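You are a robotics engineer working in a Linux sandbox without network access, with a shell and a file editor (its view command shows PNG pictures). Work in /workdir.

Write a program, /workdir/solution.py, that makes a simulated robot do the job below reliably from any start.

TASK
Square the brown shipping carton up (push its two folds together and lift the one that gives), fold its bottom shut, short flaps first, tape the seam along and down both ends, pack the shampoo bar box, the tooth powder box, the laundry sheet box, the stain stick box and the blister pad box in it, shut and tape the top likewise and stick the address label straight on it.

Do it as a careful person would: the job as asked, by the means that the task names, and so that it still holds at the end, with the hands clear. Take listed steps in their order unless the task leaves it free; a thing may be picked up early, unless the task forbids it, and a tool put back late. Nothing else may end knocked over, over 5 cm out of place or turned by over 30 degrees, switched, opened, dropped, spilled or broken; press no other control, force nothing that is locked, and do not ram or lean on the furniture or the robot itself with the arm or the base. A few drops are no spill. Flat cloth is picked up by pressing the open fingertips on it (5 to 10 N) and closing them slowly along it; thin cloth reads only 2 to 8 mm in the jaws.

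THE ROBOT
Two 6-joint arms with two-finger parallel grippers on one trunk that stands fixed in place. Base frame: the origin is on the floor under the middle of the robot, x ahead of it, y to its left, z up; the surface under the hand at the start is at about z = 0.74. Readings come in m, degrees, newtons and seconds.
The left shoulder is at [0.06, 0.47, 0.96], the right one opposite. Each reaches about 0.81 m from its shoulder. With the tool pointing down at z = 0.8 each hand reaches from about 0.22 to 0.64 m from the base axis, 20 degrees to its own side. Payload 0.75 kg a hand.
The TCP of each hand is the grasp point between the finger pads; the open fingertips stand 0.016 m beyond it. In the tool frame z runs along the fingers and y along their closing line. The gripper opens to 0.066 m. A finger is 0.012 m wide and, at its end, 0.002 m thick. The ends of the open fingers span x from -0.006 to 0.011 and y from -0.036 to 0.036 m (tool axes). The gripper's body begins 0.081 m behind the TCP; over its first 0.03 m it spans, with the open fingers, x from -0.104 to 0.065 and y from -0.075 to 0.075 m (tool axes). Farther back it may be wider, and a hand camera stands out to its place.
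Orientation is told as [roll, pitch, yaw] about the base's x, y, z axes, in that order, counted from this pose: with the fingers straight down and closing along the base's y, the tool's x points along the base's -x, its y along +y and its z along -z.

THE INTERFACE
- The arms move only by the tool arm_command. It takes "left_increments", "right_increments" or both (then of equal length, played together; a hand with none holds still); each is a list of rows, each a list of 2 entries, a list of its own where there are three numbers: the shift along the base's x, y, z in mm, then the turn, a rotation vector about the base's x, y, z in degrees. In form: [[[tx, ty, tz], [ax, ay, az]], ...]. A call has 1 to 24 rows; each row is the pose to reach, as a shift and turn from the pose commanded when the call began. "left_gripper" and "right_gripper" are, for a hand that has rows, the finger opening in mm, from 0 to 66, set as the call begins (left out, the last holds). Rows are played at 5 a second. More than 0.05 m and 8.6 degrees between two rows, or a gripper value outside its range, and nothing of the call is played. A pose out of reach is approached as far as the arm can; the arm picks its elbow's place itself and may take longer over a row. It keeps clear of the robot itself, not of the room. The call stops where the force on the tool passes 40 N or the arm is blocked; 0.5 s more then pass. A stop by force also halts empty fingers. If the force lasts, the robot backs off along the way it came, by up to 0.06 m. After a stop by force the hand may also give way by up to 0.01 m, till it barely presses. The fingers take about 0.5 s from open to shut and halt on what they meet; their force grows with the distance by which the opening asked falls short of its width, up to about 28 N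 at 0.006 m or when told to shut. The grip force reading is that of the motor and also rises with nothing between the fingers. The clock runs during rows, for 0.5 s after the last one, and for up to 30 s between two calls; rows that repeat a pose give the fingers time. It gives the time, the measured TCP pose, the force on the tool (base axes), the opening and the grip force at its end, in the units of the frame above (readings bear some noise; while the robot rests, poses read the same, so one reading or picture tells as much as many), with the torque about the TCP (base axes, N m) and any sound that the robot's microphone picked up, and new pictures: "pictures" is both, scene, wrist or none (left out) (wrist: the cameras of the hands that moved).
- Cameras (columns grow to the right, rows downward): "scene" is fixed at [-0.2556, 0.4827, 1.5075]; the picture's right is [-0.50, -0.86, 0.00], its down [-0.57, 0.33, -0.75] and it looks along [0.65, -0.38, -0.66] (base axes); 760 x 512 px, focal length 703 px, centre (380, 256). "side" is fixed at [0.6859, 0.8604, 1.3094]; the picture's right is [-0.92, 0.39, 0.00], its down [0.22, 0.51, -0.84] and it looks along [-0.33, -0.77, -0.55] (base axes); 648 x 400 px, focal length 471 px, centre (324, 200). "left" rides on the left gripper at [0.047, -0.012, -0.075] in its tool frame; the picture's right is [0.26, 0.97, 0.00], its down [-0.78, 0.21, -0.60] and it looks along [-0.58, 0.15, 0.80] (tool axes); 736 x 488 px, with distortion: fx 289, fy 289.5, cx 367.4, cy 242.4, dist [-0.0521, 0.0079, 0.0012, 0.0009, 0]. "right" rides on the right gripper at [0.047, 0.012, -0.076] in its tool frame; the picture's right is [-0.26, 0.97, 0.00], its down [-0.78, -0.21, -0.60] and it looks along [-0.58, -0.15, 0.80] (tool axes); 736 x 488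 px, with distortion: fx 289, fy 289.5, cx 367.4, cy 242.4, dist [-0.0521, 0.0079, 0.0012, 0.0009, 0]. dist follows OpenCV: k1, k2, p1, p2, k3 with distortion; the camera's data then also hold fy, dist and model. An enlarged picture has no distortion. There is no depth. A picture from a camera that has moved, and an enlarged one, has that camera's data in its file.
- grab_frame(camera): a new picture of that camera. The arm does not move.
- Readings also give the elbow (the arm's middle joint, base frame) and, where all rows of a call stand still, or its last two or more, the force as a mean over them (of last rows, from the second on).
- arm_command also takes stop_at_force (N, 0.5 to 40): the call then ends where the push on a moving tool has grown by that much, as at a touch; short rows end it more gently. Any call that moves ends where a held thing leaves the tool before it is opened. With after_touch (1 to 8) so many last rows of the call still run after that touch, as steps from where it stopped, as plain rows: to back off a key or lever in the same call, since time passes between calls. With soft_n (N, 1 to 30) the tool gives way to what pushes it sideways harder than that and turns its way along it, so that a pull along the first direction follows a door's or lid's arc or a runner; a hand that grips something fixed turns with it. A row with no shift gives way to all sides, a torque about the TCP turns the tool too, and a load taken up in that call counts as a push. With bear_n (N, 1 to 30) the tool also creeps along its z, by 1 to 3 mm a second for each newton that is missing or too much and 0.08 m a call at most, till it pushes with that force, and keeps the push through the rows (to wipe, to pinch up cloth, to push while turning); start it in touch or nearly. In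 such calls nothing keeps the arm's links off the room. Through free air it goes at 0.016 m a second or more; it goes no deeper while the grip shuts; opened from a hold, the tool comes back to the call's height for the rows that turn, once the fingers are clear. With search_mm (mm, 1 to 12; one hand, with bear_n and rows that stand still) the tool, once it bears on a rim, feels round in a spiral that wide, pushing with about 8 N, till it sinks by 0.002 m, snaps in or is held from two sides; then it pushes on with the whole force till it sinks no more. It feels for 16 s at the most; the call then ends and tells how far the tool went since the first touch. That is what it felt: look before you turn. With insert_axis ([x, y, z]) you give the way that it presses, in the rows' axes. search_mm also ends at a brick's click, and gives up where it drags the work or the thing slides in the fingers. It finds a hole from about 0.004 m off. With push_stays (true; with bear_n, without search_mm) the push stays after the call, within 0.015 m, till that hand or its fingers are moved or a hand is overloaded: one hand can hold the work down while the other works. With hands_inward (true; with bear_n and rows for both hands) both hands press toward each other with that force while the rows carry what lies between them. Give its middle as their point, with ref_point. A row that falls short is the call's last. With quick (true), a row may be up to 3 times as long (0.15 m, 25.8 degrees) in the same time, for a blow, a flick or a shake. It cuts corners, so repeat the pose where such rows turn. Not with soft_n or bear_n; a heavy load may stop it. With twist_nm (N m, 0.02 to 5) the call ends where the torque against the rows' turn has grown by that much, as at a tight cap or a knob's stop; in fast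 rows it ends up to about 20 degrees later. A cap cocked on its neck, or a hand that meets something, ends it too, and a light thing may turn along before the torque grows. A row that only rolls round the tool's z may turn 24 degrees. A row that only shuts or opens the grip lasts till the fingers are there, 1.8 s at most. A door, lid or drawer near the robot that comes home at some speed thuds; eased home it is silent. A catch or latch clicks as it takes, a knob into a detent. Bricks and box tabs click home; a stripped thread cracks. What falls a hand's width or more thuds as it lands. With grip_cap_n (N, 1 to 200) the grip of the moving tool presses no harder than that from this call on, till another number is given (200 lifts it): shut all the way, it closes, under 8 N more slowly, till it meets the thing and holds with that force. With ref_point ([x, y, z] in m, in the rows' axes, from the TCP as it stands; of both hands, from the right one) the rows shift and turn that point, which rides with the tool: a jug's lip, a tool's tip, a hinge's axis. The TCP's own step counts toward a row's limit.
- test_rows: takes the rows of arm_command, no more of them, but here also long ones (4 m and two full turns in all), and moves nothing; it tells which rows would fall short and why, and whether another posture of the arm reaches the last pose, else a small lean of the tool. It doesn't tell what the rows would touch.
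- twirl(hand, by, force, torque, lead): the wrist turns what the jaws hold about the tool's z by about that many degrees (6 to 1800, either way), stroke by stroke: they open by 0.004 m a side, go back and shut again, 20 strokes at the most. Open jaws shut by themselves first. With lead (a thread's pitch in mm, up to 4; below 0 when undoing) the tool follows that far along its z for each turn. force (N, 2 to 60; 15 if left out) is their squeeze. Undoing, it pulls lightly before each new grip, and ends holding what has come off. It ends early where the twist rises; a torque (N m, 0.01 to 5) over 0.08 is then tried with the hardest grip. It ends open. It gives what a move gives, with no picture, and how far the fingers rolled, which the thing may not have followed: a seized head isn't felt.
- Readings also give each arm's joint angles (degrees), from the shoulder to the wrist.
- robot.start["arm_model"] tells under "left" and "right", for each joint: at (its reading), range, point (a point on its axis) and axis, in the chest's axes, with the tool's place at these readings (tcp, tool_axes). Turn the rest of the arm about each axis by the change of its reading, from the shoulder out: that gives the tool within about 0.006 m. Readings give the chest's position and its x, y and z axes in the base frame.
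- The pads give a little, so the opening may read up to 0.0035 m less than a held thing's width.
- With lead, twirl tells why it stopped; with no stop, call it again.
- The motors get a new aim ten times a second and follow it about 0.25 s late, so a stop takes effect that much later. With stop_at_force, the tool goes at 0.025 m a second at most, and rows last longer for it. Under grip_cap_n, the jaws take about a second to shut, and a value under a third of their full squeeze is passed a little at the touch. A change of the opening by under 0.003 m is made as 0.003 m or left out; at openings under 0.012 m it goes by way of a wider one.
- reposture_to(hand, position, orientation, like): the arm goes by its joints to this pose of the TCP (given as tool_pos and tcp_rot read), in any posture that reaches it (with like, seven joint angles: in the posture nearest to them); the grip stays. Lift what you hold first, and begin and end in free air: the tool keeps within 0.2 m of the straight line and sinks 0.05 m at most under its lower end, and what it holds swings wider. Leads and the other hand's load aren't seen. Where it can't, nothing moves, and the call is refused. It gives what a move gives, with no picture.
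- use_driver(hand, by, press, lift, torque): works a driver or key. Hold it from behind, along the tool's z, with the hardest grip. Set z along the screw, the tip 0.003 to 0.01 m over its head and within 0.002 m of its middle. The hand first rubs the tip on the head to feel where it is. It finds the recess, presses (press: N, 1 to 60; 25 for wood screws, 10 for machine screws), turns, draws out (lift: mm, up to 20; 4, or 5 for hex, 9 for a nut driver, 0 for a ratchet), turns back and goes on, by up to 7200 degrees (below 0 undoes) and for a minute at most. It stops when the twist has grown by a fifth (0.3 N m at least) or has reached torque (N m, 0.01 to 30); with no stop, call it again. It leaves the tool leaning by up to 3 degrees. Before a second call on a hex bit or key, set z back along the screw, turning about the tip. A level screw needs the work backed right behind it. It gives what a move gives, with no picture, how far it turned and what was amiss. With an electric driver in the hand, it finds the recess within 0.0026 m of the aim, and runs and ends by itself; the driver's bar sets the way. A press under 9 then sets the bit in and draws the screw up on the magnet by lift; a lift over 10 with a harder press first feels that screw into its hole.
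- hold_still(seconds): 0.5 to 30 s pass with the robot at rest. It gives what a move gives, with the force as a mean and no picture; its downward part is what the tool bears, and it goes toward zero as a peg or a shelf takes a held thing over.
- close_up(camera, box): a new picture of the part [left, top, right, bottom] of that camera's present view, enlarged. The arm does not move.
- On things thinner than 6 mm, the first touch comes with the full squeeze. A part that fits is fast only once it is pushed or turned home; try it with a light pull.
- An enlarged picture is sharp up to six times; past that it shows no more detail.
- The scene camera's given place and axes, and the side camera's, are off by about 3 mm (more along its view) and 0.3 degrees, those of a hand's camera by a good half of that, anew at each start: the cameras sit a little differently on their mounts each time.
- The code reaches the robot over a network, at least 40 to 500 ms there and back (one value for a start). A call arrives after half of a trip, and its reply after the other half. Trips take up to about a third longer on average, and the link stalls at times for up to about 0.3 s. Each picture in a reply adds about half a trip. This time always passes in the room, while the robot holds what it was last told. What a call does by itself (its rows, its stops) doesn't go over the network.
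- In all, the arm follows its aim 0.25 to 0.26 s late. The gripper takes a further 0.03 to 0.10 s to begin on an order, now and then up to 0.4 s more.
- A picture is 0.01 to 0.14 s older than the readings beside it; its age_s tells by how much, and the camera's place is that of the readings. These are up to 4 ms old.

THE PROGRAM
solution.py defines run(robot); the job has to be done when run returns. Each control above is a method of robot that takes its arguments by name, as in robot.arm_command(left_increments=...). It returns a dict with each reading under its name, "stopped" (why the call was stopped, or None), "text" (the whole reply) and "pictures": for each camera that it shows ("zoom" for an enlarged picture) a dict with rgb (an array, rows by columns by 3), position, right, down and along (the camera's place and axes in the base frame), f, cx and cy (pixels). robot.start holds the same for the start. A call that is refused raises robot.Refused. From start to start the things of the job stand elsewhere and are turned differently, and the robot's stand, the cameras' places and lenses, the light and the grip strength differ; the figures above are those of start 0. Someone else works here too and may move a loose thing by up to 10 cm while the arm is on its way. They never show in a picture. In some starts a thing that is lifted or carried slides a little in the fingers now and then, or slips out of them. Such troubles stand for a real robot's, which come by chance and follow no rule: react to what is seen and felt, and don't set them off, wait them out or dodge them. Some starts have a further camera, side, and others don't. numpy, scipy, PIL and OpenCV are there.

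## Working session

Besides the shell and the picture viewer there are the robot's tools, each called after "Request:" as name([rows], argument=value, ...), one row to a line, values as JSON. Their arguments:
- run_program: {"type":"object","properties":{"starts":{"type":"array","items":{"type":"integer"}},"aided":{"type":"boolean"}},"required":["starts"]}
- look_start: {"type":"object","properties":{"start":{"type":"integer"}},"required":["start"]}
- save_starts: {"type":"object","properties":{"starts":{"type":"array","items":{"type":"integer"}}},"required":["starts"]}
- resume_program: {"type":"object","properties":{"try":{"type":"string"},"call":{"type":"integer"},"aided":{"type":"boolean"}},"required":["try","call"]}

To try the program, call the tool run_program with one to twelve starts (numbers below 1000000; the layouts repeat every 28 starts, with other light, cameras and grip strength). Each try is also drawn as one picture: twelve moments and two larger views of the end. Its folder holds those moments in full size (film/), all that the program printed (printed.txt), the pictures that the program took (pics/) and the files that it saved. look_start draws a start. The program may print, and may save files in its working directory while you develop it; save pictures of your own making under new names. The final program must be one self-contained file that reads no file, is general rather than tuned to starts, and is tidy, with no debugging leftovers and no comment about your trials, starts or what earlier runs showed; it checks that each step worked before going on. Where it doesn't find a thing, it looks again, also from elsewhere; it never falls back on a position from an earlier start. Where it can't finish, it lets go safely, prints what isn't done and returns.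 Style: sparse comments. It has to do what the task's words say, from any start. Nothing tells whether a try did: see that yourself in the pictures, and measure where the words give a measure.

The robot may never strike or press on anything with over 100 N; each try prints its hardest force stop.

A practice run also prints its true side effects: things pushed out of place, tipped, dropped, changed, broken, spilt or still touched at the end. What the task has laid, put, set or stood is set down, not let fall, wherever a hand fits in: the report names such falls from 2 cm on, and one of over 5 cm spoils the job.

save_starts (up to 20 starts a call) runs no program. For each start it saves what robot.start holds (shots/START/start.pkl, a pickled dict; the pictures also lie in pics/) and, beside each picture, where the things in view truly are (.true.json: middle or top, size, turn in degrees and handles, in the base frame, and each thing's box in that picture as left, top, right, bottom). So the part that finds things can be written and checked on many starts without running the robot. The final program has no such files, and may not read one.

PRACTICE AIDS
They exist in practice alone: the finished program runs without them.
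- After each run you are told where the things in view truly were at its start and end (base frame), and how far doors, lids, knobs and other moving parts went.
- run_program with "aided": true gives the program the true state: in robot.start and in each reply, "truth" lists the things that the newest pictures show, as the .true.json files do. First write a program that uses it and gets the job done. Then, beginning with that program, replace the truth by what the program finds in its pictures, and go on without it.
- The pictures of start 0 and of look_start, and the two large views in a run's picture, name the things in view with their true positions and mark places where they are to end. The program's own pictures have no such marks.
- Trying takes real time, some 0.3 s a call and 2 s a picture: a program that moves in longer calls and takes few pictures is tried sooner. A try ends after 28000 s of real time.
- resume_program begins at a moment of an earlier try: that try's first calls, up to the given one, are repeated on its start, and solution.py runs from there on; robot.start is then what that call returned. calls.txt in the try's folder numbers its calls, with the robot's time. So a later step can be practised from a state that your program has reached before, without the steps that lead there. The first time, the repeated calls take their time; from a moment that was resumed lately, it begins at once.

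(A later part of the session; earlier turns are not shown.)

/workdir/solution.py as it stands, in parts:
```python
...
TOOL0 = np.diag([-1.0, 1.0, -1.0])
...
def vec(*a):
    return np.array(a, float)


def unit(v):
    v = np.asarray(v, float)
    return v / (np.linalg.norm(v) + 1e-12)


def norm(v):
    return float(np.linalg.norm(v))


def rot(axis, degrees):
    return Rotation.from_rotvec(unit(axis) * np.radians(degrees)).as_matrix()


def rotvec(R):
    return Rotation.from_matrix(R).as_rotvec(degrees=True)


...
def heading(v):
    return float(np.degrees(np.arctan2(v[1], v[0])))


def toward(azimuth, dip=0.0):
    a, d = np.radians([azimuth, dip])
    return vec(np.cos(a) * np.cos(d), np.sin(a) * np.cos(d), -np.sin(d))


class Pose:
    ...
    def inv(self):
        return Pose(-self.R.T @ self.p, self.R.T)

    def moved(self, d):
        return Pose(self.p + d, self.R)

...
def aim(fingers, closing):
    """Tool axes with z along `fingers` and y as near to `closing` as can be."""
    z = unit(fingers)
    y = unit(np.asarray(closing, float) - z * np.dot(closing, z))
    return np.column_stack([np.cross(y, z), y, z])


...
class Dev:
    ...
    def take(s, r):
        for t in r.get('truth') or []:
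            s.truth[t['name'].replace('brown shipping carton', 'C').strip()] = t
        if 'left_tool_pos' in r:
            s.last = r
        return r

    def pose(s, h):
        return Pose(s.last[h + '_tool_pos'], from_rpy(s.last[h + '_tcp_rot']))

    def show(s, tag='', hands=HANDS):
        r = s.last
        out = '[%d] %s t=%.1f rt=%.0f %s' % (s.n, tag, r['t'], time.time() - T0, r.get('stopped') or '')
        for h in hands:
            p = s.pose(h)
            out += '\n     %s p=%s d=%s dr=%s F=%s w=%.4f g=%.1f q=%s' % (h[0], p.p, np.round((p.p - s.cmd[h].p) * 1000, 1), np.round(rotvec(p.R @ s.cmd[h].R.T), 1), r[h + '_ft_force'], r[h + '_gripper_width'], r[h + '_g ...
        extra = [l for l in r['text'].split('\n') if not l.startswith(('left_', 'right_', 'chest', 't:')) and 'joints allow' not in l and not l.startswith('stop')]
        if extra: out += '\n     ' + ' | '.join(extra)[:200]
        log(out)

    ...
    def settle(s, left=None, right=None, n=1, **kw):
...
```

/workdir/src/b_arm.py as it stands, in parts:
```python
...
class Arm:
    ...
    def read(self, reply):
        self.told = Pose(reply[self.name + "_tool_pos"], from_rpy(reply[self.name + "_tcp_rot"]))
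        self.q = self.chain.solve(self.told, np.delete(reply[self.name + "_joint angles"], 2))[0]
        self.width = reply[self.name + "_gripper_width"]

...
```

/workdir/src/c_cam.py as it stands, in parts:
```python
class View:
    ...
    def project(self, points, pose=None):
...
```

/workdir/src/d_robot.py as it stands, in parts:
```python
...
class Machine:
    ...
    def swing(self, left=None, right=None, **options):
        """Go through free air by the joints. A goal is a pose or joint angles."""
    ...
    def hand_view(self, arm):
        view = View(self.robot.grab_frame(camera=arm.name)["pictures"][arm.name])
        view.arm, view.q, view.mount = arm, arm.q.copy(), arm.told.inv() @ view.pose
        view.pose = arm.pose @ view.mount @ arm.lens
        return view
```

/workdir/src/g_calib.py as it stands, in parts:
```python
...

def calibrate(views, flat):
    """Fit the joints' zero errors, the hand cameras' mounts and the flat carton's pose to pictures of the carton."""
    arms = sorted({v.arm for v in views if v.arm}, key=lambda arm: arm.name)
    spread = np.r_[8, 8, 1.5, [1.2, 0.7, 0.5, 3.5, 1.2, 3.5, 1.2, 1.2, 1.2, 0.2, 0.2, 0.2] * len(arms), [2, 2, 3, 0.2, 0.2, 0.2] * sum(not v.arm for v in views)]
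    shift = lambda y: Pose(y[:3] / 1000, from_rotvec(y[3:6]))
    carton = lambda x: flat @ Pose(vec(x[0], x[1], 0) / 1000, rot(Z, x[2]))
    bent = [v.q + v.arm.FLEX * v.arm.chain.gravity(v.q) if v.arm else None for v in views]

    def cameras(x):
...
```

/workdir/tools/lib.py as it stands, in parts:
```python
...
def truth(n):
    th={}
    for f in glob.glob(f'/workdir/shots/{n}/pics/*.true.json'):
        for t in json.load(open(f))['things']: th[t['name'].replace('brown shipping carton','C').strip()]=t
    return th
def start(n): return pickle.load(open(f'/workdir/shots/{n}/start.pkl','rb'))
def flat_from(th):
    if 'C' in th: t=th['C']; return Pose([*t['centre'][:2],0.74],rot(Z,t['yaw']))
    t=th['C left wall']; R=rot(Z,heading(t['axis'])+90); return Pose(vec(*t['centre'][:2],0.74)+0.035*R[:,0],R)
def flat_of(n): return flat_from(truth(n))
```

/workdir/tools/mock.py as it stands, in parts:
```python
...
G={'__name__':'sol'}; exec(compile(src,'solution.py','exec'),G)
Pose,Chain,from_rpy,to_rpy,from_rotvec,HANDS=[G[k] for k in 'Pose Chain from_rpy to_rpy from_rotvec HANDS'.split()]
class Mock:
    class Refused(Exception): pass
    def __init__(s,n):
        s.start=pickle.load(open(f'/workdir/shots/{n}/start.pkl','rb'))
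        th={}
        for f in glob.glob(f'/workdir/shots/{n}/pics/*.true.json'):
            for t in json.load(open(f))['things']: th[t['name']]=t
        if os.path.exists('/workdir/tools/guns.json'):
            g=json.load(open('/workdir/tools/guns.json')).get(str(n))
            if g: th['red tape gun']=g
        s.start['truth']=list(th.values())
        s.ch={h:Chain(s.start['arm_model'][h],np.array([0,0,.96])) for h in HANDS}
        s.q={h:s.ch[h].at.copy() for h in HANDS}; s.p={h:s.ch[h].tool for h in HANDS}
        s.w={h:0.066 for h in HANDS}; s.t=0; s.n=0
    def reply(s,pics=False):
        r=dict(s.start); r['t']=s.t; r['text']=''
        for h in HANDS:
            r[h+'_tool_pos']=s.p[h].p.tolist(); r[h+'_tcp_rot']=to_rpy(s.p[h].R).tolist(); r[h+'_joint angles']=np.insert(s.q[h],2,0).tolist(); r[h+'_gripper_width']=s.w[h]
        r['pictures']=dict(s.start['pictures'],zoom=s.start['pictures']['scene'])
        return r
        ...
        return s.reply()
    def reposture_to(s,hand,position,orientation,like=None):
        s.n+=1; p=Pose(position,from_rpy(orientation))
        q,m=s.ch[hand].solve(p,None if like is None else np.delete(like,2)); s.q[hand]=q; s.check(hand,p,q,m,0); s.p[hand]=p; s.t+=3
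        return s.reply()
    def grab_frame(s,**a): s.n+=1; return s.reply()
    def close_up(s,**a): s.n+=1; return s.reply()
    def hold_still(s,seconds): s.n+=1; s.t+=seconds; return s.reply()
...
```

```bash
cd /workdir; cat > src/h_job.py <<'E'
class Job(Machine):
    def calibrate(self, flat):
        """Look at the flat carton from several postures to learn where the hands truly are."""
        views, middle = list(self.fixed.values()), flat @ vec(SHORT / 2, 0, 0)
        for x, y, z, roll in ((0.33, 0.14, 0.96, -30), (0.27, 0.32, 0.94, -100), (0.47, 0.28, 0.94, -95), (0.52, 0.38, 0.94, 105)):
            poses = []
            for side in (1, -1):
                p = vec(x, side * y, z)
                d = unit(middle - p)
                poses.append(Pose(p, rot(d, side * roll) @ aim(d, np.cross(Z, d)) @ rot(Y, 17)))
            self.swing(*poses, rest=1)
            views += [self.hand_view(arm) for arm in self.arms.values()]
        return calibrate(views, flat)
E
cat > exp/dev.py <<'E'
import json, pickle, time
T0 = time.time()
LOG = open('log.txt', 'w')
def log(*a):
    print(*a, file=LOG, flush=True)
np.set_printoptions(precision=4, suppress=True, linewidth=200)
def r1(v, k=1): return np.round(np.array(v) * k, 1).tolist()
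LAYOUTS = {0: [-0.26, 0.48, 1.51], 1: [0.11, 1.27, 2.07], 2: [-0.04, 0.58, 1.73], 3: [0.04, 1.01, 1.65], 4: [0.13, 0.43, 1.66], 5: [0.12, 1.05, 1.7], 6: [0.34, 0.76, 1.49], 7: [-0.44, -0.71, 1.77], 8: [0.35, -0.58, 1.67], 9: [0.5, 0.89, 1.54], 10: [0.86, 1.16, 1.67], 11: [0.75, 0.91, 1.9], 12: [0.16, 0.5, 1.71], 13: [0.32, 0.78, 1.42], 14: [0.24, 0.76, 1.47], 15: [0.21, 0.94, 1.38], 16: [-0.01, 1.51, 1.87], 17: [0.19, 0.57, 1.73], 18: [0.08, -0.73, 1.54], 19: [0.33, -0.48, 1.72], 20: [0.14, 0.85, 1.39], 21: [-0.03, 1.41, 1.94], 22: [0.17, -0.74, 1.52], 23: [-0.56, -0.65, 1.73], 24: [-0.14, -0.66, 1.67], 25: [0.82, -0.57, 1.59], 26: [0.02, 0.6, 1.63], 27: [0.31, 1.0, 1.43]}
def layout(robot):
    p = robot.start['pictures']['scene']['position']
    return min(LAYOUTS, key=lambda k: norm(p - LAYOUTS[k]))
class Spy:
    def __init__(s, robot): s.r = robot; s.start = robot.start; s.Refused = robot.Refused; s.n = 0; s.truth = {}; s.last = robot.start; s.rec = []; s.note(robot.start)
    def note(s, r):
        for t in r.get('truth') or []: s.truth[t['name'].replace('brown shipping carton', 'C').strip()] = t
        if 'left_tool_pos' in r: s.last = r
    def __getattr__(s, name):
        def f(**k):
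            r = getattr(s.r, name)(**k); s.n += 1; s.note(r)
            s.rec.append((name, k, {a: b for a, b in r.items() if a not in ('pictures', 'text')}))
            return r
        return f
class Dev(Job):
    def __init__(s, robot):
        s.mock = getattr(robot, 'mock', False)
        super().__init__(Spy(robot)); s.truth = s.robot.truth
    def show(s, tag='', hands=HANDS):
        r = s.robot.last
        out = '[%d] %s t=%.1f rt=%.0f %s' % (s.robot.n, tag, r['t'], time.time() - T0, r.get('stopped') or '')
        for h in hands:
            a = s.arms[h]; p = a.pose
            out += ' | %s %s d=%s r=%s F=%s w=%.1f q=%s' % (h[0], np.round(p.p * 1000).astype(int).tolist(), r1(-a.lag, 1000), r1(rotvec(p.R @ a.goal.R.T)), np.round(r[h + '_ft_force']).astype(int).tolist(), a.width * 1000, np.round(a.q).astype(int).tolist())
        extra = [l for l in r['text'].split('\n') if l and not l.startswith(('left_', 'right_', 'chest', 't:', 'stop', 'truth')) and 'joints allow' not in l]
        if extra: out += ' || ' + ' | '.join(extra)[:200]
        log(out.replace(', ', ' '))
    def move(s, left=None, right=None, tag='', **k):
        ok = super().move(left, right, **k)
        s.show(tag, [h for h, p in zip(HANDS, (left, right)) if p is not None or h in (k.get('grip') or {})])
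        return ok
    def reposture(s, arm, *a, **k):
        super().reposture(arm, *a, **k); s.show('reposture', [arm.name])
    def snap(s, cam='scene', at=None, half=0.25):
        if at is None or cam not in s.fixed: r = s.robot.grab_frame(camera=cam)
        else:
            v = s.fixed[cam]; u, w = v.project(at); hh = v.f[0] * half / norm(v.pose.p - at); hw = hh * v.size[0] / v.size[1]
            r = s.robot.close_up(camera=cam, box=[int(max(0, u - hw)), int(max(0, w - hh)), int(min(v.size[0], u + hw)), int(min(v.size[1], w + hh))])
        T = s.truth
        log('[%d] truth' % s.robot.n, ' '.join('%s=%s' % (''.join(w[0] for w in k.split()[1:]), t['now']) for k, t in sorted(T.items()) if abs(t.get('now', 0)) > 0.25), *['%s %s %s %s' % (k[-3:], t.get('centre'), t['yaw'], t.get('tilt')) for k, t in T.items() if k in ('C', 'red tape gun')])
    def true_flat(s):
        th = s.truth
        if 'C' in th: t = th['C']; return Pose([*t['centre'][:2], 0.74], rot(Z, t['yaw']))
        t = th['C left wall']; R = rot(Z, heading(t['axis']) + 90); return Pose(vec(*t['centre'][:2], 0.74) + 0.035 * R[:, 0], R)
    def cal(s):
        F0 = s.true_flat()
        if s.mock:
            globals()['calibrate'] = lambda v, f: (f, 1, 0)
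        F, ok, doubt = s.calibrate(F0)
        log('cal', r1(F.p - F0.p, 1000), r1(heading(F.R[:, 0]) - heading(F0.R[:, 0])), round(ok, 2), [r1(a.offset) for a in s.arms.values()])
        return F
    def done(s):
        pickle.dump(s.robot.rec, open('rec.pkl', 'wb'))
E
cat > build.sh <<'E'
#!/bin/bash
# usage: build.sh exp/file.py  (dev build)
cd /workdir; for f in src/*.py exp/dev.py "$@"; do cat $f; echo; echo; done > solution.py; python3 -m py_compile solution.py
E
cat > exp/e5.py <<'E'
def tip_at(p,R,y=0,x=0.0025): return Pose(p-R@vec(x,y,0.016),R)
def opening(d,F,psi,dip,u):
    L,Rt=d.left,d.right; e,a=F.R[:,0],F.R[:,1]
    z=toward(heading(a)-psi,dip)
    R=max((aim(z,s*Z) for s in(1,-1)),key=lambda R:-R[:,0]@a); y=-0.036*np.sign(R[2,1])
    fwd=toward(heading(a)-psi)
    W=lambda s,h: tip_at(F@vec(u,-0.137,h)+s*fwd,R,y)
    RR=aim(toward(heading(-e),70),a)
    if RR[:,0]@e<0: RR=RR@rot(Z,180)
    def fold(th,push=0,below=0.004):
        t=np.radians(th); return tip_at(F@vec(0.12+0.17*np.cos(t)-push,-0.01,0.17*np.sin(t)-below),RR,0,-0.006)
    d.swing(W(-0.02,0.12),fold(2,-0.02).moved(0.12*Z))
    d.move(W(-0.02,0.012),fold(2,-0.012).moved(0.01*Z),speed=0.1)
    d.settle(L,Rt)
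    d.move(W(-0.02,-0.006),fold(2,-0.012).moved(-0.008*Z),speed=0.02,tag='touch')
    dl=(L.pose@vec(0.0025,y,0.016))[2]-TABLE; dr=(Rt.pose@vec(0.011,0,0.016))[2]-TABLE; log('dz',dl,dr)
    d.move(W(-0.02,dl+0.010),fold(2,-0.012).moved((dr+0.01)*Z),speed=0.03)
    d.move(W(-0.012,dl+0.0075),fold(2,-0.008).moved((dr+0.004)*Z),speed=0.03); d.settle(L,Rt)
    d.move(W(0.010,dl+0.0075),speed=0.02,tag='meet'); d.snap('left')
    d.move(W(0.028,dl+0.003),speed=0.015,tag='scan'); d.snap('left')
    d.move(W(0.028,dl-0.004),speed=0.015,tag='pin'); d.snap('scene',F.p,0.2)
    F1=d.true_flat(); F0=d.F0; F=Pose(F.p+F1.p-F0.p,F1.R@F0.R.T@F.R)
    up=dr*Z
    d.move(right=fold(2,0.004).moved(up+0.002*Z),speed=0.02,tag='at fold')
    for th in (8,16):
        d.move(right=fold(th,0.005).moved(up),speed=0.03,tag='lift'); d.snap('scene',F.p,0.2)
    d.move(right=fold(16,-0.04).moved(up),speed=0.05,tag='off'); d.snap('scene',F.p,0.2)
    d.snap('left'); d.robot.hold_still(seconds=2); d.snap('side',F.p,0.2)
ROLLER=vec(0.1415,-0.0505,0)
def gun_at(p,s,lean):
    t=toward(s); R=np.column_stack([-Z,-t,np.cross(Z,t)]); R=rot(np.cross(Z,t),lean)@R
    return Pose(p-R@ROLLER,R)
def taping(d,F):
    L,Rt=d.left,d.right
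    t=d.truth['red tape gun']; G=Pose([*t['centre'][:2],0.769],rot(Z,t['yaw'])); al=np.radians(48)
    g=Pose([-0.075,-0.019,-0.003],aim(vec(np.cos(al),0,-np.sin(al)),Y))
    P=G@g; hold=tip_at(F@vec(0.0,0,0.012),aim(toward(-50,80),toward(40)))
    d.swing(hold.moved(0.1*Z),Pose([0.4,-0.3,1.0],TOOL0))
    d.reposture(Rt,P.moved(0.13*Z))
    d.move(hold.moved(0.01*Z),P.moved(0.05*Z)); d.settle(Rt); d.snap('right')
    d.move(hold.moved(-0.008*Z),P,speed=0.05); d.settle(Rt)
    d.move(grip={'right':0},rest=3)
    Rt.load=(0.35,g.inv()@vec(0.02,0,0))
    d.move(right=P.moved(0.12*Z),speed=0.08,tag='lift'); d.snap('right'); d.snap('scene',G.p+0.08*Z,0.2)
    T=lambda x,h,lean: gun_at(vec(x,-0.06,0.753+0.012+h),180,lean)@g
    d.move(right=P.moved(0.2*Z))
    d.reposture(Rt,T(0.54,0.1,35)); d.move(right=T(0.54,0.04,35)); d.settle(Rt); c=vec(0.48,-0.06,0.8)
    d.snap('right'); d.snap('scene',c,0.2); d.snap('side',c,0.2)
    d.move(right=T(0.54,-0.012,35),speed=0.03,tag='press'); d.snap('side',c,0.15)
    d.move(right=T(0.48,-0.012,35),speed=0.04,tag='roll'); d.snap('side',c,0.15)
    d.move(right=T(0.42,-0.012,30),speed=0.04,tag='roll'); d.snap('side',c,0.15); d.snap('right')
    d.move(right=T(0.40,0.03,30),speed=0.04,tag='raise'); d.snap('side',c,0.15)
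    d.move(right=T(0.38,0.08,30),speed=0.04,tag='raise'); d.snap('side',c,0.15); d.snap('scene',c,0.2)
def run(robot):
    d=Dev(robot); n=layout(robot); log(time.strftime('%H:%M:%S'),n)
    try:
        d.F0=d.true_flat(); F=d.cal()
        if n==23: taping(d,F)
        else: opening(d,F,*{11:(30,35,0.035),12:(45,33,0.035),9:(40,38,0.07)}[n])
    finally: d.done()
E
python3 - <<'E'
s=open('/workdir/tools/mock.py').read()
s=s.replace("class Mock:\n","class Mock:\n    mock=True\n").replace("s.p={h:s.ch[h].tool for h in HANDS}","s.p={h:G['Arm'](h,s.start).sent for h in HANDS}")
open('/workdir/tools/mock.py','w').write(s)
E
sed -i 's/^G\[.run.\].*//' tools/mock.py; ./build.sh exp/e5.py && python3 tools/mock.py 11 12 9 23; cut -c1-220 /tmp/mock/log.txt
```

```text
call 15 row 5 left ['jump [ 39.  13. 122.  61.   2.  73.]->[ 41.  12. 122.  91.  -1.  42.]']
start 11 calls 39 t 50
start 12 calls 39 t 49
call 16 row 4 left ['platform']
call 17 row 0 left ['platform']
call 18 row 0 left ['platform']
call 19 row 0 left ['platform']
call 20 row 0 left ['platform']
call 21 row 0 left ['platform']
call 22 row 0 left ['platform']
call 23 row 0 left ['platform']
call 24 row 0 left ['platform']
start 9 calls 39 t 49
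start 23 calls 47 t 59
09:59:39 11
[1]  t=2.7 rt=0  | l [333 135 967] d=[2.9 -5.0 7.3] r=[-1.0 -1.0 -0.0] F=[1 -1 0] w=66.0 q=[53 1 112 -9 40 64] | r [332 -140 971] d=[2.1 0.1 10.9] r=[1.3 -1.1 -0.4] F=[0 -1 0] w=66.0 q=[45 -4 120 25 28 3]
[4]  t=6.4 rt=0  | l [271 320 943] d=[0.8 -0.2 3.4] r=[-0.5 -0.6 0.4] F=[1 -1 0] w=66.0 q=[-6 -21 162 87 59 -27] | r [271 -320 943] d=[0.6 -0.1 3.6] r=[0.4 -0.7 -0.4] F=[0 -1 0] w=66.0 q=[-11 -9 157 82 73 -41]
[7]  t=8.9 rt=0  | l [473 278 946] d=[2.6 -1.8 6.0] r=[-0.2 -0.8 -0.1] F=[1 -1 0] w=66.0 q=[5 25 91 52 79 -7] | r [472 -279 946] d=[2.4 1.3 5.7] r=[0.2 -0.7 0.1] F=[0 -1 0] w=66.0 q=[2 29 92 62 85 -20]
[11]  t=15.7 rt=0  | l [522 381 955] d=[1.9 0.9 14.7] r=[-0.1 -1.6 0.5] F=[1 -1 0] w=66.0 q=[-11 23 101 71 71 124] | r [522 -381 955] d=[1.7 -1.3 14.6] r=[0.0 -1.6 -0.5] F=[0 -1 0] w=66.0 q=[-13 26 102 78 76 121]
cal [0.0, 0.0, 0.0] 0.0 1 [[0.0, 0.0, 0.0, 0.0, 0.0, 0.0], [0.0, 0.0, 0.0, 0.0, 0.0, 0.0]]
[15]  t=25.5 rt=0  | l [357 127 911] d=[0.6 -1.8 12.0] r=[-1.0 -1.2 -0.2] F=[1 -1 0] w=66.0 q=[59 9 130 65 -27 45] | r [498 -162 883] d=[4.6 3.6 8.0] r=[0.7 -1.3 0.2] F=[0 -1 0] w=66.0 q=[29 33 78 21 59 -71]
[16]  t=27.6 rt=0  | l [359 123 796] d=[2.6 -5.0 5.3] r=[-0.9 -0.8 -0.0] F=[1 -1 0] w=66.0 q=[59 30 129 39 -39 75] | r [498 -153 773] d=[5.4 5.1 7.7] r=[0.9 -1.1 -0.1] F=[0 -1 0] w=66.0 q=[29 45 80 25 46 -77]
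[17]  t=28.5 rt=0  | l [355 135 787] d=[-1.7 6.4 -4.1] r=[0.9 0.7 0.5] F=[1 -1 0] w=66.0 q=[59 30 131 40 -39 75] | r [489 -164 761] d=[-3.5 -5.9 -4.0] r=[-0.7 0.9 -0.2] F=[0 -1 0] w=66.0 q=[29 45 82 24 47 -76]
[18]  t=29.4 rt=0  | l [358 122 795] d=[1.1 -6.7 4.3] r=[-0.9 -0.7 -0.4] F=[1 -1 0] w=66.0 q=[60 30 129 39 -39 75] | r [497 -152 769] d=[3.7 5.9 4.3] r=[0.8 -0.9 0.1] F=[0 -1 0] w=66.0 q=[30 45 80 25 46 -77]
[19] touch t=31.3 rt=0  | l [358 122 777] d=[1.1 -6.6 4.1] r=[-0.9 -0.7 -0.4] F=[1 -1 0] w=66.0 q=[60 34 129 37 -42 78] | r [497 -152 751] d=[3.8 5.9 4.4] r=[0.8 -0.9 0.1] F=[0 -1 0] w=66.0 q=[30 47 80 26 44 -78]
dz -0.001959049717685457 -0.007590580237179956
[20]  t=32.8 rt=0  | l [357 124 798] d=[0.4 -4.7 11.0] r=[-1.2 -0.7 -0.2] F=[1 -1 0] w=66.0 q=[60 30 130 39 -40 76] | r [497 -153 774] d=[3.8 5.1 16.8] r=[0.9 -1.5 0.2] F=[0 -1 0] w=66.0 q=[30 44 81 25 46 -77]
[21]  t=34.1 rt=0  | l [366 120 788] d=[2.5 -4.8 3.6] r=[-0.6 -0.5 -0.3] F=[1 -1 0] w=66.0 q=[58 32 128 38 -39 75] | r [497 -148 756] d=[3.9 5.9 4.6] r=[0.8 -0.8 -0.1] F=[0 -1 0] w=66.0 q=[30 47 79 25 45 -77]
[22]  t=35.0 rt=0  | l [361 129 781] d=[-2.8 4.7 -3.2] r=[0.4 0.6 0.5] F=[1 -1 0] w=66.0 q=[59 32 129 39 -39 76] | r [489 -160 747] d=[-3.5 -5.9 -4.0] r=[-0.7 0.8 0.1] F=[0 -1 0] w=66.0 q=[29 47 81 24 46 -77]
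[23]  t=35.9 rt=0  | l [366 120 788] d=[2.8 -4.6 3.3] r=[-0.5 -0.5 -0.3] F=[1 -1 0] w=66.0 q=[58 32 128 38 -39 75] | r [497 -148 756] d=[3.7 6.0 4.2] r=[0.8 -0.8 -0.2] F=[0 -1 0] w=66.0 q=[30 47 79 25 45 -77]
[24] meet t=38.0 rt=0  | l [386 109 788] d=[3.3 -4.1 3.9] r=[-0.5 -0.6 -0.1] F=[1 -1 0] w=66.0 q=[57 33 123 38 -36 73]
[25] truth bw=178.0 lw=2.0 C [0.503, 0.155, 0.742] -90.0 0 gun [0.517, -0.241, 0.769] 10.0 0
[26] scan t=40.1 rt=0  | l [401 100 784] d=[3.4 -4.4 4.4] r=[-0.5 -0.6 -0.3] F=[1 -1 0] w=66.0 q=[55 36 119 38 -35 72]
[27] truth bw=178.0 lw=2.0 C [0.503, 0.155, 0.742] -90.0 0 gun [0.517, -0.241, 0.769] 10.0 0
[28] pin t=41.6 rt=0  | l [402 100 778] d=[4.2 -4.4 5.4] r=[-0.8 -0.9 -0.0] F=[1 -1 0] w=66.0 q=[55 37 119 37 -36 73]
[29] truth bw=178.0 lw=2.0 C [0.503, 0.155, 0.742] -90.0 0 gun [0.517, -0.241, 0.769] 10.0 0
[30] at fold t=43.1 rt=0  | r [496 -137 753] d=[2.8 4.8 4.1] r=[0.5 -0.7 0.2] F=[0 -1 0] w=66.0 q=[31 48 77 24 46 -75]
[31] lift t=44.6 rt=0  | r [501 -132 787] d=[7.6 7.7 21.6] r=[1.4 -2.2 0.2] F=[0 -1 0] w=66.0 q=[31 45 77 24 47 -74]
[32] truth bw=178.0 lw=2.0 C [0.503, 0.155, 0.742] -90.0 0 gun [0.517, -0.241, 0.769] 10.0 0
[33] lift t=46.3 rt=0  | r [500 -127 810] d=[6.9 7.3 22.1] r=[1.4 -2.2 0.2] F=[0 -1 0] w=66.0 q=[32 42 76 22 50 -71]
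[34] truth bw=178.0 lw=2.0 C [0.503, 0.155, 0.742] -90.0 0 gun [0.517, -0.241, 0.769] 10.0 0
[35] off t=48.2 rt=0  | r [499 -176 805] d=[5.8 3.2 17.1] r=[1.2 -1.8 -0.2] F=[0 -1 0] w=66.0 q=[27 39 84 25 48 -78]
[36] truth bw=178.0 lw=2.0 C [0.503, 0.155, 0.742] -90.0 0 gun [0.517, -0.241, 0.769] 10.0 0
[37] truth bw=178.0 lw=2.0 C [0.503, 0.155, 0.742] -90.0 0 gun [0.517, -0.241, 0.769] 10.0 0
[39] truth bw=178.0 lw=2.0 C [0.503, 0.155, 0.742] -90.0 0 gun [0.517, -0.241, 0.769] 10.0 0
09:59:39 12
[1]  t=2.3 rt=0  | l [330 138 962] d=[-0.2 -2.3 2.3] r=[-0.6 -0.2 0.2] F=[0 0 0] w=66.0 q=[48 1 112 11 42 24] | r [332 -139 972] d=[1.7 0.6 11.5] r=[1.5 -1.2 -0.3] F=[-1 0 0] w=66.0 q=[46 -1 113 16 39 13]
[4]  t=5.8 rt=0  | l [271 320 944] d=[1.0 -0.3 4.0] r=[-0.4 -0.7 0.4] F=[0 0 0] w=66.0 q=[-9 -13 156 79 68 -32] | r [271 -320 944] d=[0.9 0.1 3.8] r=[0.4 -0.7 -0.4] F=[-1 0 0] w=66.0 q=[-10 -11 155 78 70 -35]
[7]  t=8.1 rt=0  | l [472 278 946] d=[2.3 -1.7 6.2] r=[-0.2 -0.8 -0.1] F=[0 0 0] w=66.0 q=[5 31 84 53 89 -15] | r [472 -278 946] d=[2.4 1.5 6.0] r=[0.2 -0.8 0.1] F=[-1 0 0] w=66.0 q=[4 31 85 55 90 -17]
[11]  t=14.9 rt=1  | l [522 381 955] d=[1.9 0.8 15.4] r=[-0.1 -1.7 0.5] F=[0 0 0] w=66.0 q=[-12 27 96 70 80 123] | r [522 -381 955] d=[2.0 -0.9 15.4] r=[0.0 -1.7 -0.5] F=[-1 0 0] w=66.0 q=[-12 28 97 72 80 123]
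cal [0.0, 0.0, 0.0] 0.0 1 [[0.0, 0.0, 0.0, 0.0, 0.0, 0.0], [0.0, 0.0, 0.0, 0.0, 0.0, 0.0]]
[15]  t=24.5 rt=1  | l [318 77 912] d=[0.4 -2.3 13.1] r=[-1.3 -1.2 -0.2] F=[0 0 0] w=66.0 q=[62 10 130 36 -22 64] | r [445 -220 889] d=[2.7 2.2 14.1] r=[0.8 -1.9 0.2] F=[-1 0 0] w=66.0 q=[25 19 100 23 51 -76]
[16]  t=26.6 rt=1  | l [319 74 797] d=[2.2 -5.3 5.7] r=[-1.1 -0.6 -0.0] F=[0 0 0] w=66.0 q=[62 31 129 20 -40 83] | r [448 -210 771] d=[5.7 4.5 5.7] r=[0.7 -1.0 -0.1] F=[-1 0 0] w=66.0 q=[26 34 102 31 37 -85]
[17]  t=27.5 rt=1  | l [316 86 787] d=[-0.9 6.4 -4.3] r=[1.0 0.6 0.5] F=[0 0 0] w=66.0 q=[62 31 130 20 -39 82] | r [438 -220 762] d=[-4.6 -5.2 -3.3] r=[-0.6 1.0 -0.2] F=[-1 0 0] w=66.0 q=[26 34 103 30 37 -85]
[18]  t=28.4 rt=1  | l [317 73 795] d=[0.2 -6.8 4.5] r=[-1.0 -0.5 -0.5] F=[0 0 0] w=66.0 q=[62 31 129 19 -40 83] | r [447 -209 769] d=[4.8 5.4 3.6] r=[0.7 -1.0 0.1] F=[-1 0 0] w=66.0 q=[27 34 102 31 37 -85]
[19] touch t=30.3 rt=1  | l [317 73 777] d=[0.2 -6.6 4.3] r=[-1.0 -0.5 -0.4] F=[0 0 0] w=66.0 q=[62 35 128 18 -42 84] | r [447 -209 750] d=[4.8 5.2 3.5] r=[0.6 -1.0 0.1] F=[-1 0 0] w=66.0 q=[27 37 101 32 35 -87]
dz -0.0017537936180012093 -0.008401558861562908
[20]  t=31.8 rt=1  | l [317 75 799] d=[0.1 -4.7 11.7] r=[-1.3 -0.7 -0.2] F=[0 0 0] w=66.0 q=[62 31 129 20 -40 83] | r [446 -210 769] d=[3.6 4.4 12.9] r=[0.8 -1.4 0.2] F=[-1 0 0] w=66.0 q=[27 34 102 31 36 -86]
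[21]  t=33.1 rt=1  | l [325 69 788] d=[2.0 -4.8 3.8] r=[-0.6 -0.5 -0.3] F=[0 0 0] w=66.0 q=[61 33 127 19 -39 83] | r [447 -205 754] d=[4.9 5.3 3.7] r=[0.7 -0.9 -0.2] F=[-1 0 0] w=66.0 q=[27 37 101 32 35 -86]
[22]  t=34.0 rt=1  | l [320 78 781] d=[-2.4 4.6 -3.3] r=[0.5 0.5 0.4] F=[0 0 0] w=66.0 q=[62 33 128 20 -39 83] | r [438 -216 747] d=[-4.6 -5.2 -3.2] r=[-0.6 0.9 0.1] F=[-1 0 0] w=66.0 q=[26 37 102 31 36 -86]
[23]  t=34.9 rt=1  | l [325 69 788] d=[2.4 -4.5 3.4] r=[-0.5 -0.5 -0.3] F=[0 0 0] w=66.0 q=[61 33 127 19 -39 83] | r [447 -205 754] d=[4.8 5.4 3.5] r=[0.7 -0.9 -0.2] F=[-1 0 0] w=66.0 q=[27 37 101 32 35 -86]
[24] meet t=37.0 rt=1  | l [341 54 789] d=[3.4 -3.9 4.0] r=[-0.6 -0.4 0.1] F=[0 0 0] w=66.0 q=[60 35 122 20 -36 81]
[25] truth bw=178.0 lw=2.0 C [0.463, 0.098, 0.742] -92.0 0
[26] scan t=39.1 rt=1  | l [353 40 785] d=[3.3 -4.2 4.6] r=[-0.6 -0.6 -0.1] F=[0 0 0] w=66.0 q=[60 37 118 19 -34 81]
[27] truth bw=178.0 lw=2.0 C [0.463, 0.098, 0.742] -92.0 0
[28] pin t=40.6 rt=1  | l [354 40 779] d=[3.6 -4.9 5.7] r=[-1.0 -0.7 -0.0] F=[0 0 0] w=66.0 q=[60 38 118 19 -35 81]
[29] truth bw=178.0 lw=2.0 C [0.463, 0.098, 0.742] -92.0 0
[30] at fold t=42.1 rt=1  | r [447 -194 752] d=[4.3 4.7 3.4] r=[0.4 -0.9 0.1] F=[-1 0 0] w=66.0 q=[28 38 99 31 35 -84]
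[31] lift t=43.6 rt=1  | r [451 -189 781] d=[8.1 7.1 16.9] r=[1.2 -2.1 0.2] F=[-1 0 0] w=66.0 q=[29 34 99 29 37 -82]
[32] truth bw=178.0 lw=2.0 C [0.463, 0.098, 0.742] -92.0 0
[33] lift t=45.3 rt=1  | r [450 -184 805] d=[7.5 6.8 17.4] r=[1.2 -2.1 0.2] F=[-1 0 0] w=66.0 q=[29 31 98 27 40 -79]
[34] truth bw=178.0 lw=2.0 C [0.463, 0.098, 0.742] -92.0 0
[35] off t=47.2 rt=1  | r [447 -233 800] d=[5.6 2.5 12.9] r=[1.0 -1.7 -0.3] F=[-1 0 0] w=66.0 q=[24 29 105 30 39 -86]
[36] truth bw=178.0 lw=2.0 C [0.463, 0.098, 0.742] -92.0 0
[37] truth bw=178.0 lw=2.0 C [0.463, 0.098, 0.742] -92.0 0
[39] truth bw=178.0 lw=2.0 C [0.463, 0.098, 0.742] -92.0 0
09:59:40 9
[1]  t=2.3 rt=1  | l [333 135 967] d=[2.8 -5.2 7.2] r=[-1.2 -0.8 0.0] F=[1 0 0] w=66.0 q=[46 2 109 15 45 15] | r [331 -139 971] d=[1.5 0.6 11.5] r=[1.5 -1.2 -0.3] F=[0 1 0] w=66.0 q=[45 0 111 17 44 10]
[4]  t=5.8 rt=1  | l [271 320 944] d=[0.8 -0.1 3.7] r=[-0.4 -0.7 0.4] F=[1 0 0] w=66.0 q=[-9 -12 154 76 70 -32] | r [271 -320 944] d=[0.8 0.3 4.0] r=[0.4 -0.7 -0.4] F=[0 1 0] w=66.0 q=[-9 -11 154 76 71 -33]
[7]  t=8.1 rt=1  | l [472 278 946] d=[2.3 -1.5 5.8] r=[-0.2 -0.8 -0.1] F=[1 0 0] w=66.0 q=[5 33 81 52 93 -16] | r [472 -278 946] d=[2.1 1.6 6.0] r=[0.2 -0.8 0.1] F=[0 1 0] w=66.0 q=[5 33 81 53 93 -17]
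[11]  t=14.9 rt=1  | l [522 381 955] d=[1.7 0.9 15.5] r=[-0.0 -1.7 0.5] F=[1 0 0] w=66.0 q=[-12 29 94 69 82 123] | r [522 -381 955] d=[1.7 -0.8 15.4] r=[0.0 -1.7 -0.5] F=[0 1 0] w=66.0 q=[-12 29 94 70 83 123]
cal [0.0, 0.0, 0.0] 0.0 1 [[0.0, 0.0, 0.0, 0.0, 0.0, 0.0], [0.0, 0.0, 0.0, 0.0, 0.0, 0.0]]
[15]  t=24.3 rt=1  | l [300 38 912] d=[0.5 -1.5 13.9] r=[-1.5 -0.8 0.2] F=[1 0 0] w=66.0 q=[69 13 120 77 -20 30] | r [417 -226 887] d=[2.1 2.1 12.2] r=[0.8 -1.7 0.2] F=[0 1 0] w=66.0 q=[27 15 107 24 48 -74]
[16]  t=26.4 rt=1  | l [301 34 797] d=[1.7 -5.8 6.4] r=[-1.1 -0.7 -0.1] F=[1 0 0] w=66.0 q=[69 32 120 41 -30 68] | r [420 -216 770] d=[5.1 4.4 4.9] r=[0.7 -0.9 -0.1] F=[0 1 0] w=66.0 q=[28 31 109 33 32 -86]
[17]  t=27.3 rt=1  | l [299 47 786] d=[-0.2 6.7 -4.6] r=[0.9 0.6 0.5] F=[1 0 0] w=66.0 q=[68 32 122 42 -29 68] | r [410 -226 762] d=[-4.9 -5.0 -3.1] r=[-0.5 1.0 -0.1] F=[0 1 0] w=66.0 q=[27 31 110 33 33 -85]
[18]  t=28.2 rt=1  | l [300 33 795] d=[0.1 -6.6 4.8] r=[-1.0 -0.6 -0.3] F=[1 0 0] w=66.0 q=[69 32 120 41 -30 68] | r [420 -215 768] d=[4.7 5.2 3.3] r=[0.6 -0.9 0.1] F=[0 1 0] w=66.0 q=[28 31 109 33 32 -86]
[19] touch t=30.1 rt=1  | l [300 33 777] d=[0.1 -6.6 4.7] r=[-1.0 -0.6 -0.3] F=[1 0 0] w=66.0 q=[69 35 120 38 -32 71] | r [420 -215 750] d=[4.7 5.1 3.2] r=[0.6 -0.9 0.0] F=[0 1 0] w=66.0 q=[28 34 109 36 30 -89]
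dz -0.001467283930951413 -0.008725084415144857
[20]  t=31.6 rt=1  | l [299 35 800] d=[-0.4 -5.0 12.9] r=[-1.4 -0.5 -0.2] F=[1 0 0] w=66.0 q=[69 31 121 41 -30 68] | r [418 -216 768] d=[3.1 4.2 11.6] r=[0.7 -1.3 0.2] F=[0 1 0] w=66.0 q=[28 31 110 34 32 -87]
[21]  t=32.9 rt=1  | l [308 30 788] d=[2.2 -4.6 4.1] r=[-0.7 -0.3 0.0] F=[1 0 0] w=66.0 q=[68 34 118 41 -29 68] | r [420 -211 754] d=[4.7 5.1 3.4] r=[0.6 -0.9 0.0] F=[0 1 0] w=66.0 q=[28 33 108 35 31 -87]
[22]  t=33.8 rt=1  | l [303 39 781] d=[-2.5 4.4 -3.5] r=[0.6 0.4 0.1] F=[1 0 0] w=66.0 q=[68 34 120 41 -29 68] | r [411 -222 747] d=[-4.9 -5.0 -3.0] r=[-0.5 1.0 -0.1] F=[0 1 0] w=66.0 q=[28 33 110 34 31 -87]
[23]  t=34.7 rt=1  | l [308 29 788] d=[2.4 -4.7 3.9] r=[-0.6 -0.5 -0.3] F=[1 0 0] w=66.0 q=[68 34 118 41 -29 68] | r [420 -211 753] d=[4.7 5.2 3.2] r=[0.6 -0.9 0.0] F=[0 1 0] w=66.0 q=[28 33 108 35 31 -87]
[24] meet t=36.8 rt=1  | l [324 15 789] d=[3.0 -4.1 4.4] r=[-0.7 -0.4 0.1] F=[1 0 0] w=66.0 q=[66 36 114 43 -27 65]
[25] truth bw=178.0 lw=2.0 C [0.447, 0.091, 0.742] -94.0 0
[26] scan t=38.9 rt=1  | l [337 2 785] d=[3.2 -4.2 4.9] r=[-0.7 -0.4 0.1] F=[1 0 0] w=66.0 q=[65 38 109 44 -25 63]
[27] truth bw=178.0 lw=2.0 C [0.447, 0.091, 0.742] -94.0 0
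[28] pin t=40.4 rt=1  | l [338 2 779] d=[3.8 -4.8 6.0] r=[-1.0 -0.7 0.1] F=[1 0 0] w=66.0 q=[65 39 109 42 -26 64]
[29] truth bw=178.0 lw=2.0 C [0.447, 0.091, 0.742] -94.0 0
[30] at fold t=41.9 rt=1  | r [421 -200 751] d=[4.4 4.7 3.1] r=[0.4 -0.9 0.1] F=[0 1 0] w=66.0 q=[30 34 107 34 31 -85]
[31] lift t=43.4 rt=1  | r [424 -195 779] d=[7.7 7.1 15.4] r=[1.2 -2.0 0.2] F=[0 1 0] w=66.0 q=[30 31 106 32 33 -82]
[32] truth bw=178.0 lw=2.0 C [0.447, 0.091, 0.742] -94.0 0
[33] lift t=45.1 rt=1  | r [424 -190 803] d=[7.1 6.7 15.9] r=[1.2 -2.0 0.2] F=[0 1 0] w=66.0 q=[30 28 106 29 36 -78]
[34] truth bw=178.0 lw=2.0 C [0.447, 0.091, 0.742] -94.0 0
[35] off t=47.0 rt=1  | r [419 -240 799] d=[5.1 2.3 11.4] r=[0.9 -1.6 -0.3] F=[0 1 0] w=66.0 q=[25 25 112 32 35 -87]
[36] truth bw=178.0 lw=2.0 C [0.447, 0.091, 0.742] -94.0 0
[37] truth bw=178.0 lw=2.0 C [0.447, 0.091, 0.742] -94.0 0
[39] truth bw=178.0 lw=2.0 C [0.447, 0.091, 0.742] -94.0 0
09:59:40 23
[1]  t=3.7 rt=1  | l [331 138 962] d=[0.5 -1.6 2.1] r=[-0.4 -0.5 -0.0] F=[-1 0 0] w=66.0 q=[52 1 112 -4 40 54] | r [330 -138 971] d=[0.1 1.8 11.1] r=[1.5 -1.0 -0.3] F=[0 0 0] w=66.0 q=[45 -3 119 23 31 4]
[4]  t=7.4 rt=1  | l [271 320 944] d=[1.0 -0.2 3.6] r=[-0.4 -0.6 0.4] F=[-1 0 0] w=66.0 q=[-7 -19 160 85 61 -28] | r [271 -320 944] d=[0.7 -0.1 3.8] r=[0.4 -0.7 -0.4] F=[0 0 0] w=66.0 q=[-11 -9 157 81 72 -40]
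[7]  t=9.9 rt=1  | l [473 278 946] d=[2.6 -1.9 6.1] r=[-0.2 -0.8 -0.1] F=[-1 0 0] w=66.0 q=[5 26 89 51 82 -9] | r [472 -279 946] d=[2.4 1.4 5.9] r=[0.2 -0.8 0.1] F=[0 0 0] w=66.0 q=[3 30 90 60 86 -19]
[11]  t=16.7 rt=1  | l [522 381 955] d=[1.7 0.8 14.9] r=[-0.1 -1.6 0.5] F=[-1 0 0] w=66.0 q=[-12 24 100 70 74 124] | r [522 -381 955] d=[1.8 -1.3 14.7] r=[0.1 -1.6 -0.5] F=[0 0 0] w=66.0 q=[-13 26 101 76 77 121]
cal [0.0, 0.0, 0.0] 0.0 1 [[0.0, 0.0, 0.0, 0.0, 0.0, 0.0], [0.0, 0.0, 0.0, 0.0, 0.0, 0.0]]
[15]  t=25.3 rt=1  | l [496 139 876] d=[4.2 -4.3 8.4] r=[-0.8 -1.4 -0.3] F=[-1 0 0] w=66.0 q=[36 36 72 3 60 -15] | r [402 -299 1014] d=[1.9 1.2 14.3] r=[0.8 -2.1 0.2] F=[0 0 0] w=66.0 q=[27 3 94 0 80 27]
[16] reposture t=28.3 rt=1  | r [367 -297 901] d=[-0.0 -0.0 -0.0] r=[0.0 0.0 0.0] F=[0 0 0] w=66.0 q=[46 -4 140 -70 33 107]
[17]  t=29.8 rt=1  | l [493 140 782] d=[0.7 -2.9 3.9] r=[-0.6 -0.5 -0.0] F=[-1 0 0] w=66.0 q=[36 44 77 3 48 -16] | r [365 -300 817] d=[0.4 -0.7 0.9] r=[-0.1 -0.4 -0.0] F=[0 0 0] w=66.0 q=[46 13 143 -102 32 144]
[18]  t=30.7 rt=1  | r [367 -296 818] d=[3.0 3.2 1.7] r=[0.7 -0.1 -0.2] F=[0 0 0] w=66.0 q=[46 13 142 -101 31 143]
[19]  t=31.6 rt=1  | r [361 -302 814] d=[-3.4 -2.6 -1.6] r=[-0.6 0.0 0.3] F=[0 0 0] w=66.0 q=[46 13 144 -102 31 144]
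[20] truth lw=2.0 C [0.492, 0.143, 0.742] -91.0 0 gun [0.44, -0.284, 0.769] -3.0 0
[21]  t=33.5 rt=1  | l [493 140 764] d=[0.9 -3.0 3.9] r=[-0.6 -0.5 -0.0] F=[-1 0 0] w=66.0 q=[36 46 77 4 46 -16] | r [365 -297 768] d=[1.2 2.2 1.7] r=[0.2 -0.6 0.3] F=[0 0 0] w=66.0 q=[46 25 142 -118 35 163]
[22]  t=34.4 rt=1  | r [360 -305 763] d=[-4.0 -5.9 -2.8] r=[-0.5 0.8 -0.5] F=[0 0 0] w=66.0 q=[46 25 143 -117 34 163]
[23]  t=35.3 rt=1  | r [368 -293 769] d=[3.8 5.8 2.9] r=[0.6 -1.0 0.4] F=[0 0 0] w=66.0 q=[46 25 142 -118 35 163]
[24]  t=36.8 rt=1  | r [368 -293 769] d=[3.8 5.8 2.9] r=[0.6 -1.0 0.4] F=[0 0 0] w=0.0 q=[46 25 142 -118 35 163]
[25] lift t=39.3 rt=1  | r [370 -293 900] d=[5.5 5.9 13.7] r=[1.4 -1.9 0.1] F=[0 0 0] w=0.0 q=[46 -3 140 -74 32 111]
[26] truth lw=2.0 C [0.492, 0.143, 0.742] -91.0 0 gun [0.44, -0.284, 0.769] -3.0 0
[27] truth lw=2.0 C [0.492, 0.143, 0.742] -91.0 0 gun [0.44, -0.284, 0.769] -3.0 0
[28]  t=40.8 rt=1  | r [368 -295 981] d=[3.8 4.4 14.9] r=[1.5 -1.9 0.2] F=[0 0 0] w=0.0 q=[46 -15 132 -51 41 83]
[29] reposture t=43.8 rt=1  | r [443 -57 1080] d=[-0.0 -0.0 -0.0] r=[0.0 0.0 0.0] F=[0 0 0] w=0.0 q=[41 9 92 43 27 85]
[30]  t=45.3 rt=1  | r [443 -56 1007] d=[1.1 1.5 7.0] r=[0.6 -0.7 -0.2] F=[0 0 0] w=0.0 q=[41 14 100 62 20 65]
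[31]  t=46.2 rt=1  | r [443 -59 1000] d=[1.1 -2.1 -0.8] r=[-0.2 0.2 -0.0] F=[0 0 0] w=0.0 q=[41 14 100 61 21 65]
[32]  t=47.1 rt=1  | r [441 -55 1001] d=[-0.9 1.8 0.7] r=[0.2 -0.1 -0.1] F=[0 0 0] w=0.0 q=[41 14 100 62 20 65]
[33] truth lw=2.0 C [0.492, 0.143, 0.742] -91.0 0 gun [0.44, -0.284, 0.769] -3.0 0
[34] truth lw=2.0 C [0.492, 0.143, 0.742] -91.0 0 gun [0.44, -0.284, 0.769] -3.0 0
[35] truth lw=2.0 C [0.492, 0.143, 0.742] -91.0 0 gun [0.44, -0.284, 0.769] -3.0 0
[36] press t=49.8 rt=1  | r [441 -55 951] d=[-0.4 1.5 3.0] r=[0.3 -0.3 -0.1] F=[0 0 0] w=0.0 q=[41 19 104 86 18 39]
[37] truth lw=2.0 C [0.492, 0.143, 0.742] -91.0 0 gun [0.44, -0.284, 0.769] -3.0 0
[38] roll t=52.3 rt=1  | r [381 -56 967] d=[-0.4 1.4 18.7] r=[1.5 -1.4 0.0] F=[0 0 0] w=0.0 q=[47 10 114 104 13 24]
[39] truth lw=2.0 C [0.492, 0.143, 0.742] -91.0 0 gun [0.44, -0.284, 0.769] -3.0 0
[40] roll t=54.4 rt=1  | r [339 -56 973] d=[-0.1 0.9 17.1] r=[1.4 -1.4 0.1] F=[0 0 0] w=0.0 q=[51 5 118 90 12 43]
[41] truth lw=2.0 C [0.492, 0.143, 0.742] -91.0 0 gun [0.44, -0.284, 0.769] -3.0 0
[42] truth lw=2.0 C [0.492, 0.143, 0.742] -91.0 0 gun [0.44, -0.284, 0.769] -3.0 0
[43] raise t=56.5 rt=1  | r [320 -54 1022] d=[1.4 3.2 23.8] r=[2.2 -1.8 0.1] F=[0 0 0] w=0.0 q=[54 -1 116 53 12 82]
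[44] truth lw=2.0 C [0.492, 0.143, 0.742] -91.0 0 gun [0.44, -0.284, 0.769] -3.0 0
[45] raise t=58.8 rt=1  | r [300 -55 1072] d=[0.5 1.7 24.2] r=[2.4 -1.8 0.0] F=[0 0 0] w=0.0 q=[57 -7 113 24 17 114]
[46] truth lw=2.0 C [0.492, 0.143, 0.742] -91.0 0 gun [0.44, -0.284, 0.769] -3.0 0
[47] truth lw=2.0 C [0.492, 0.143, 0.742] -91.0 0 gun [0.44, -0.284, 0.769] -3.0 0
```

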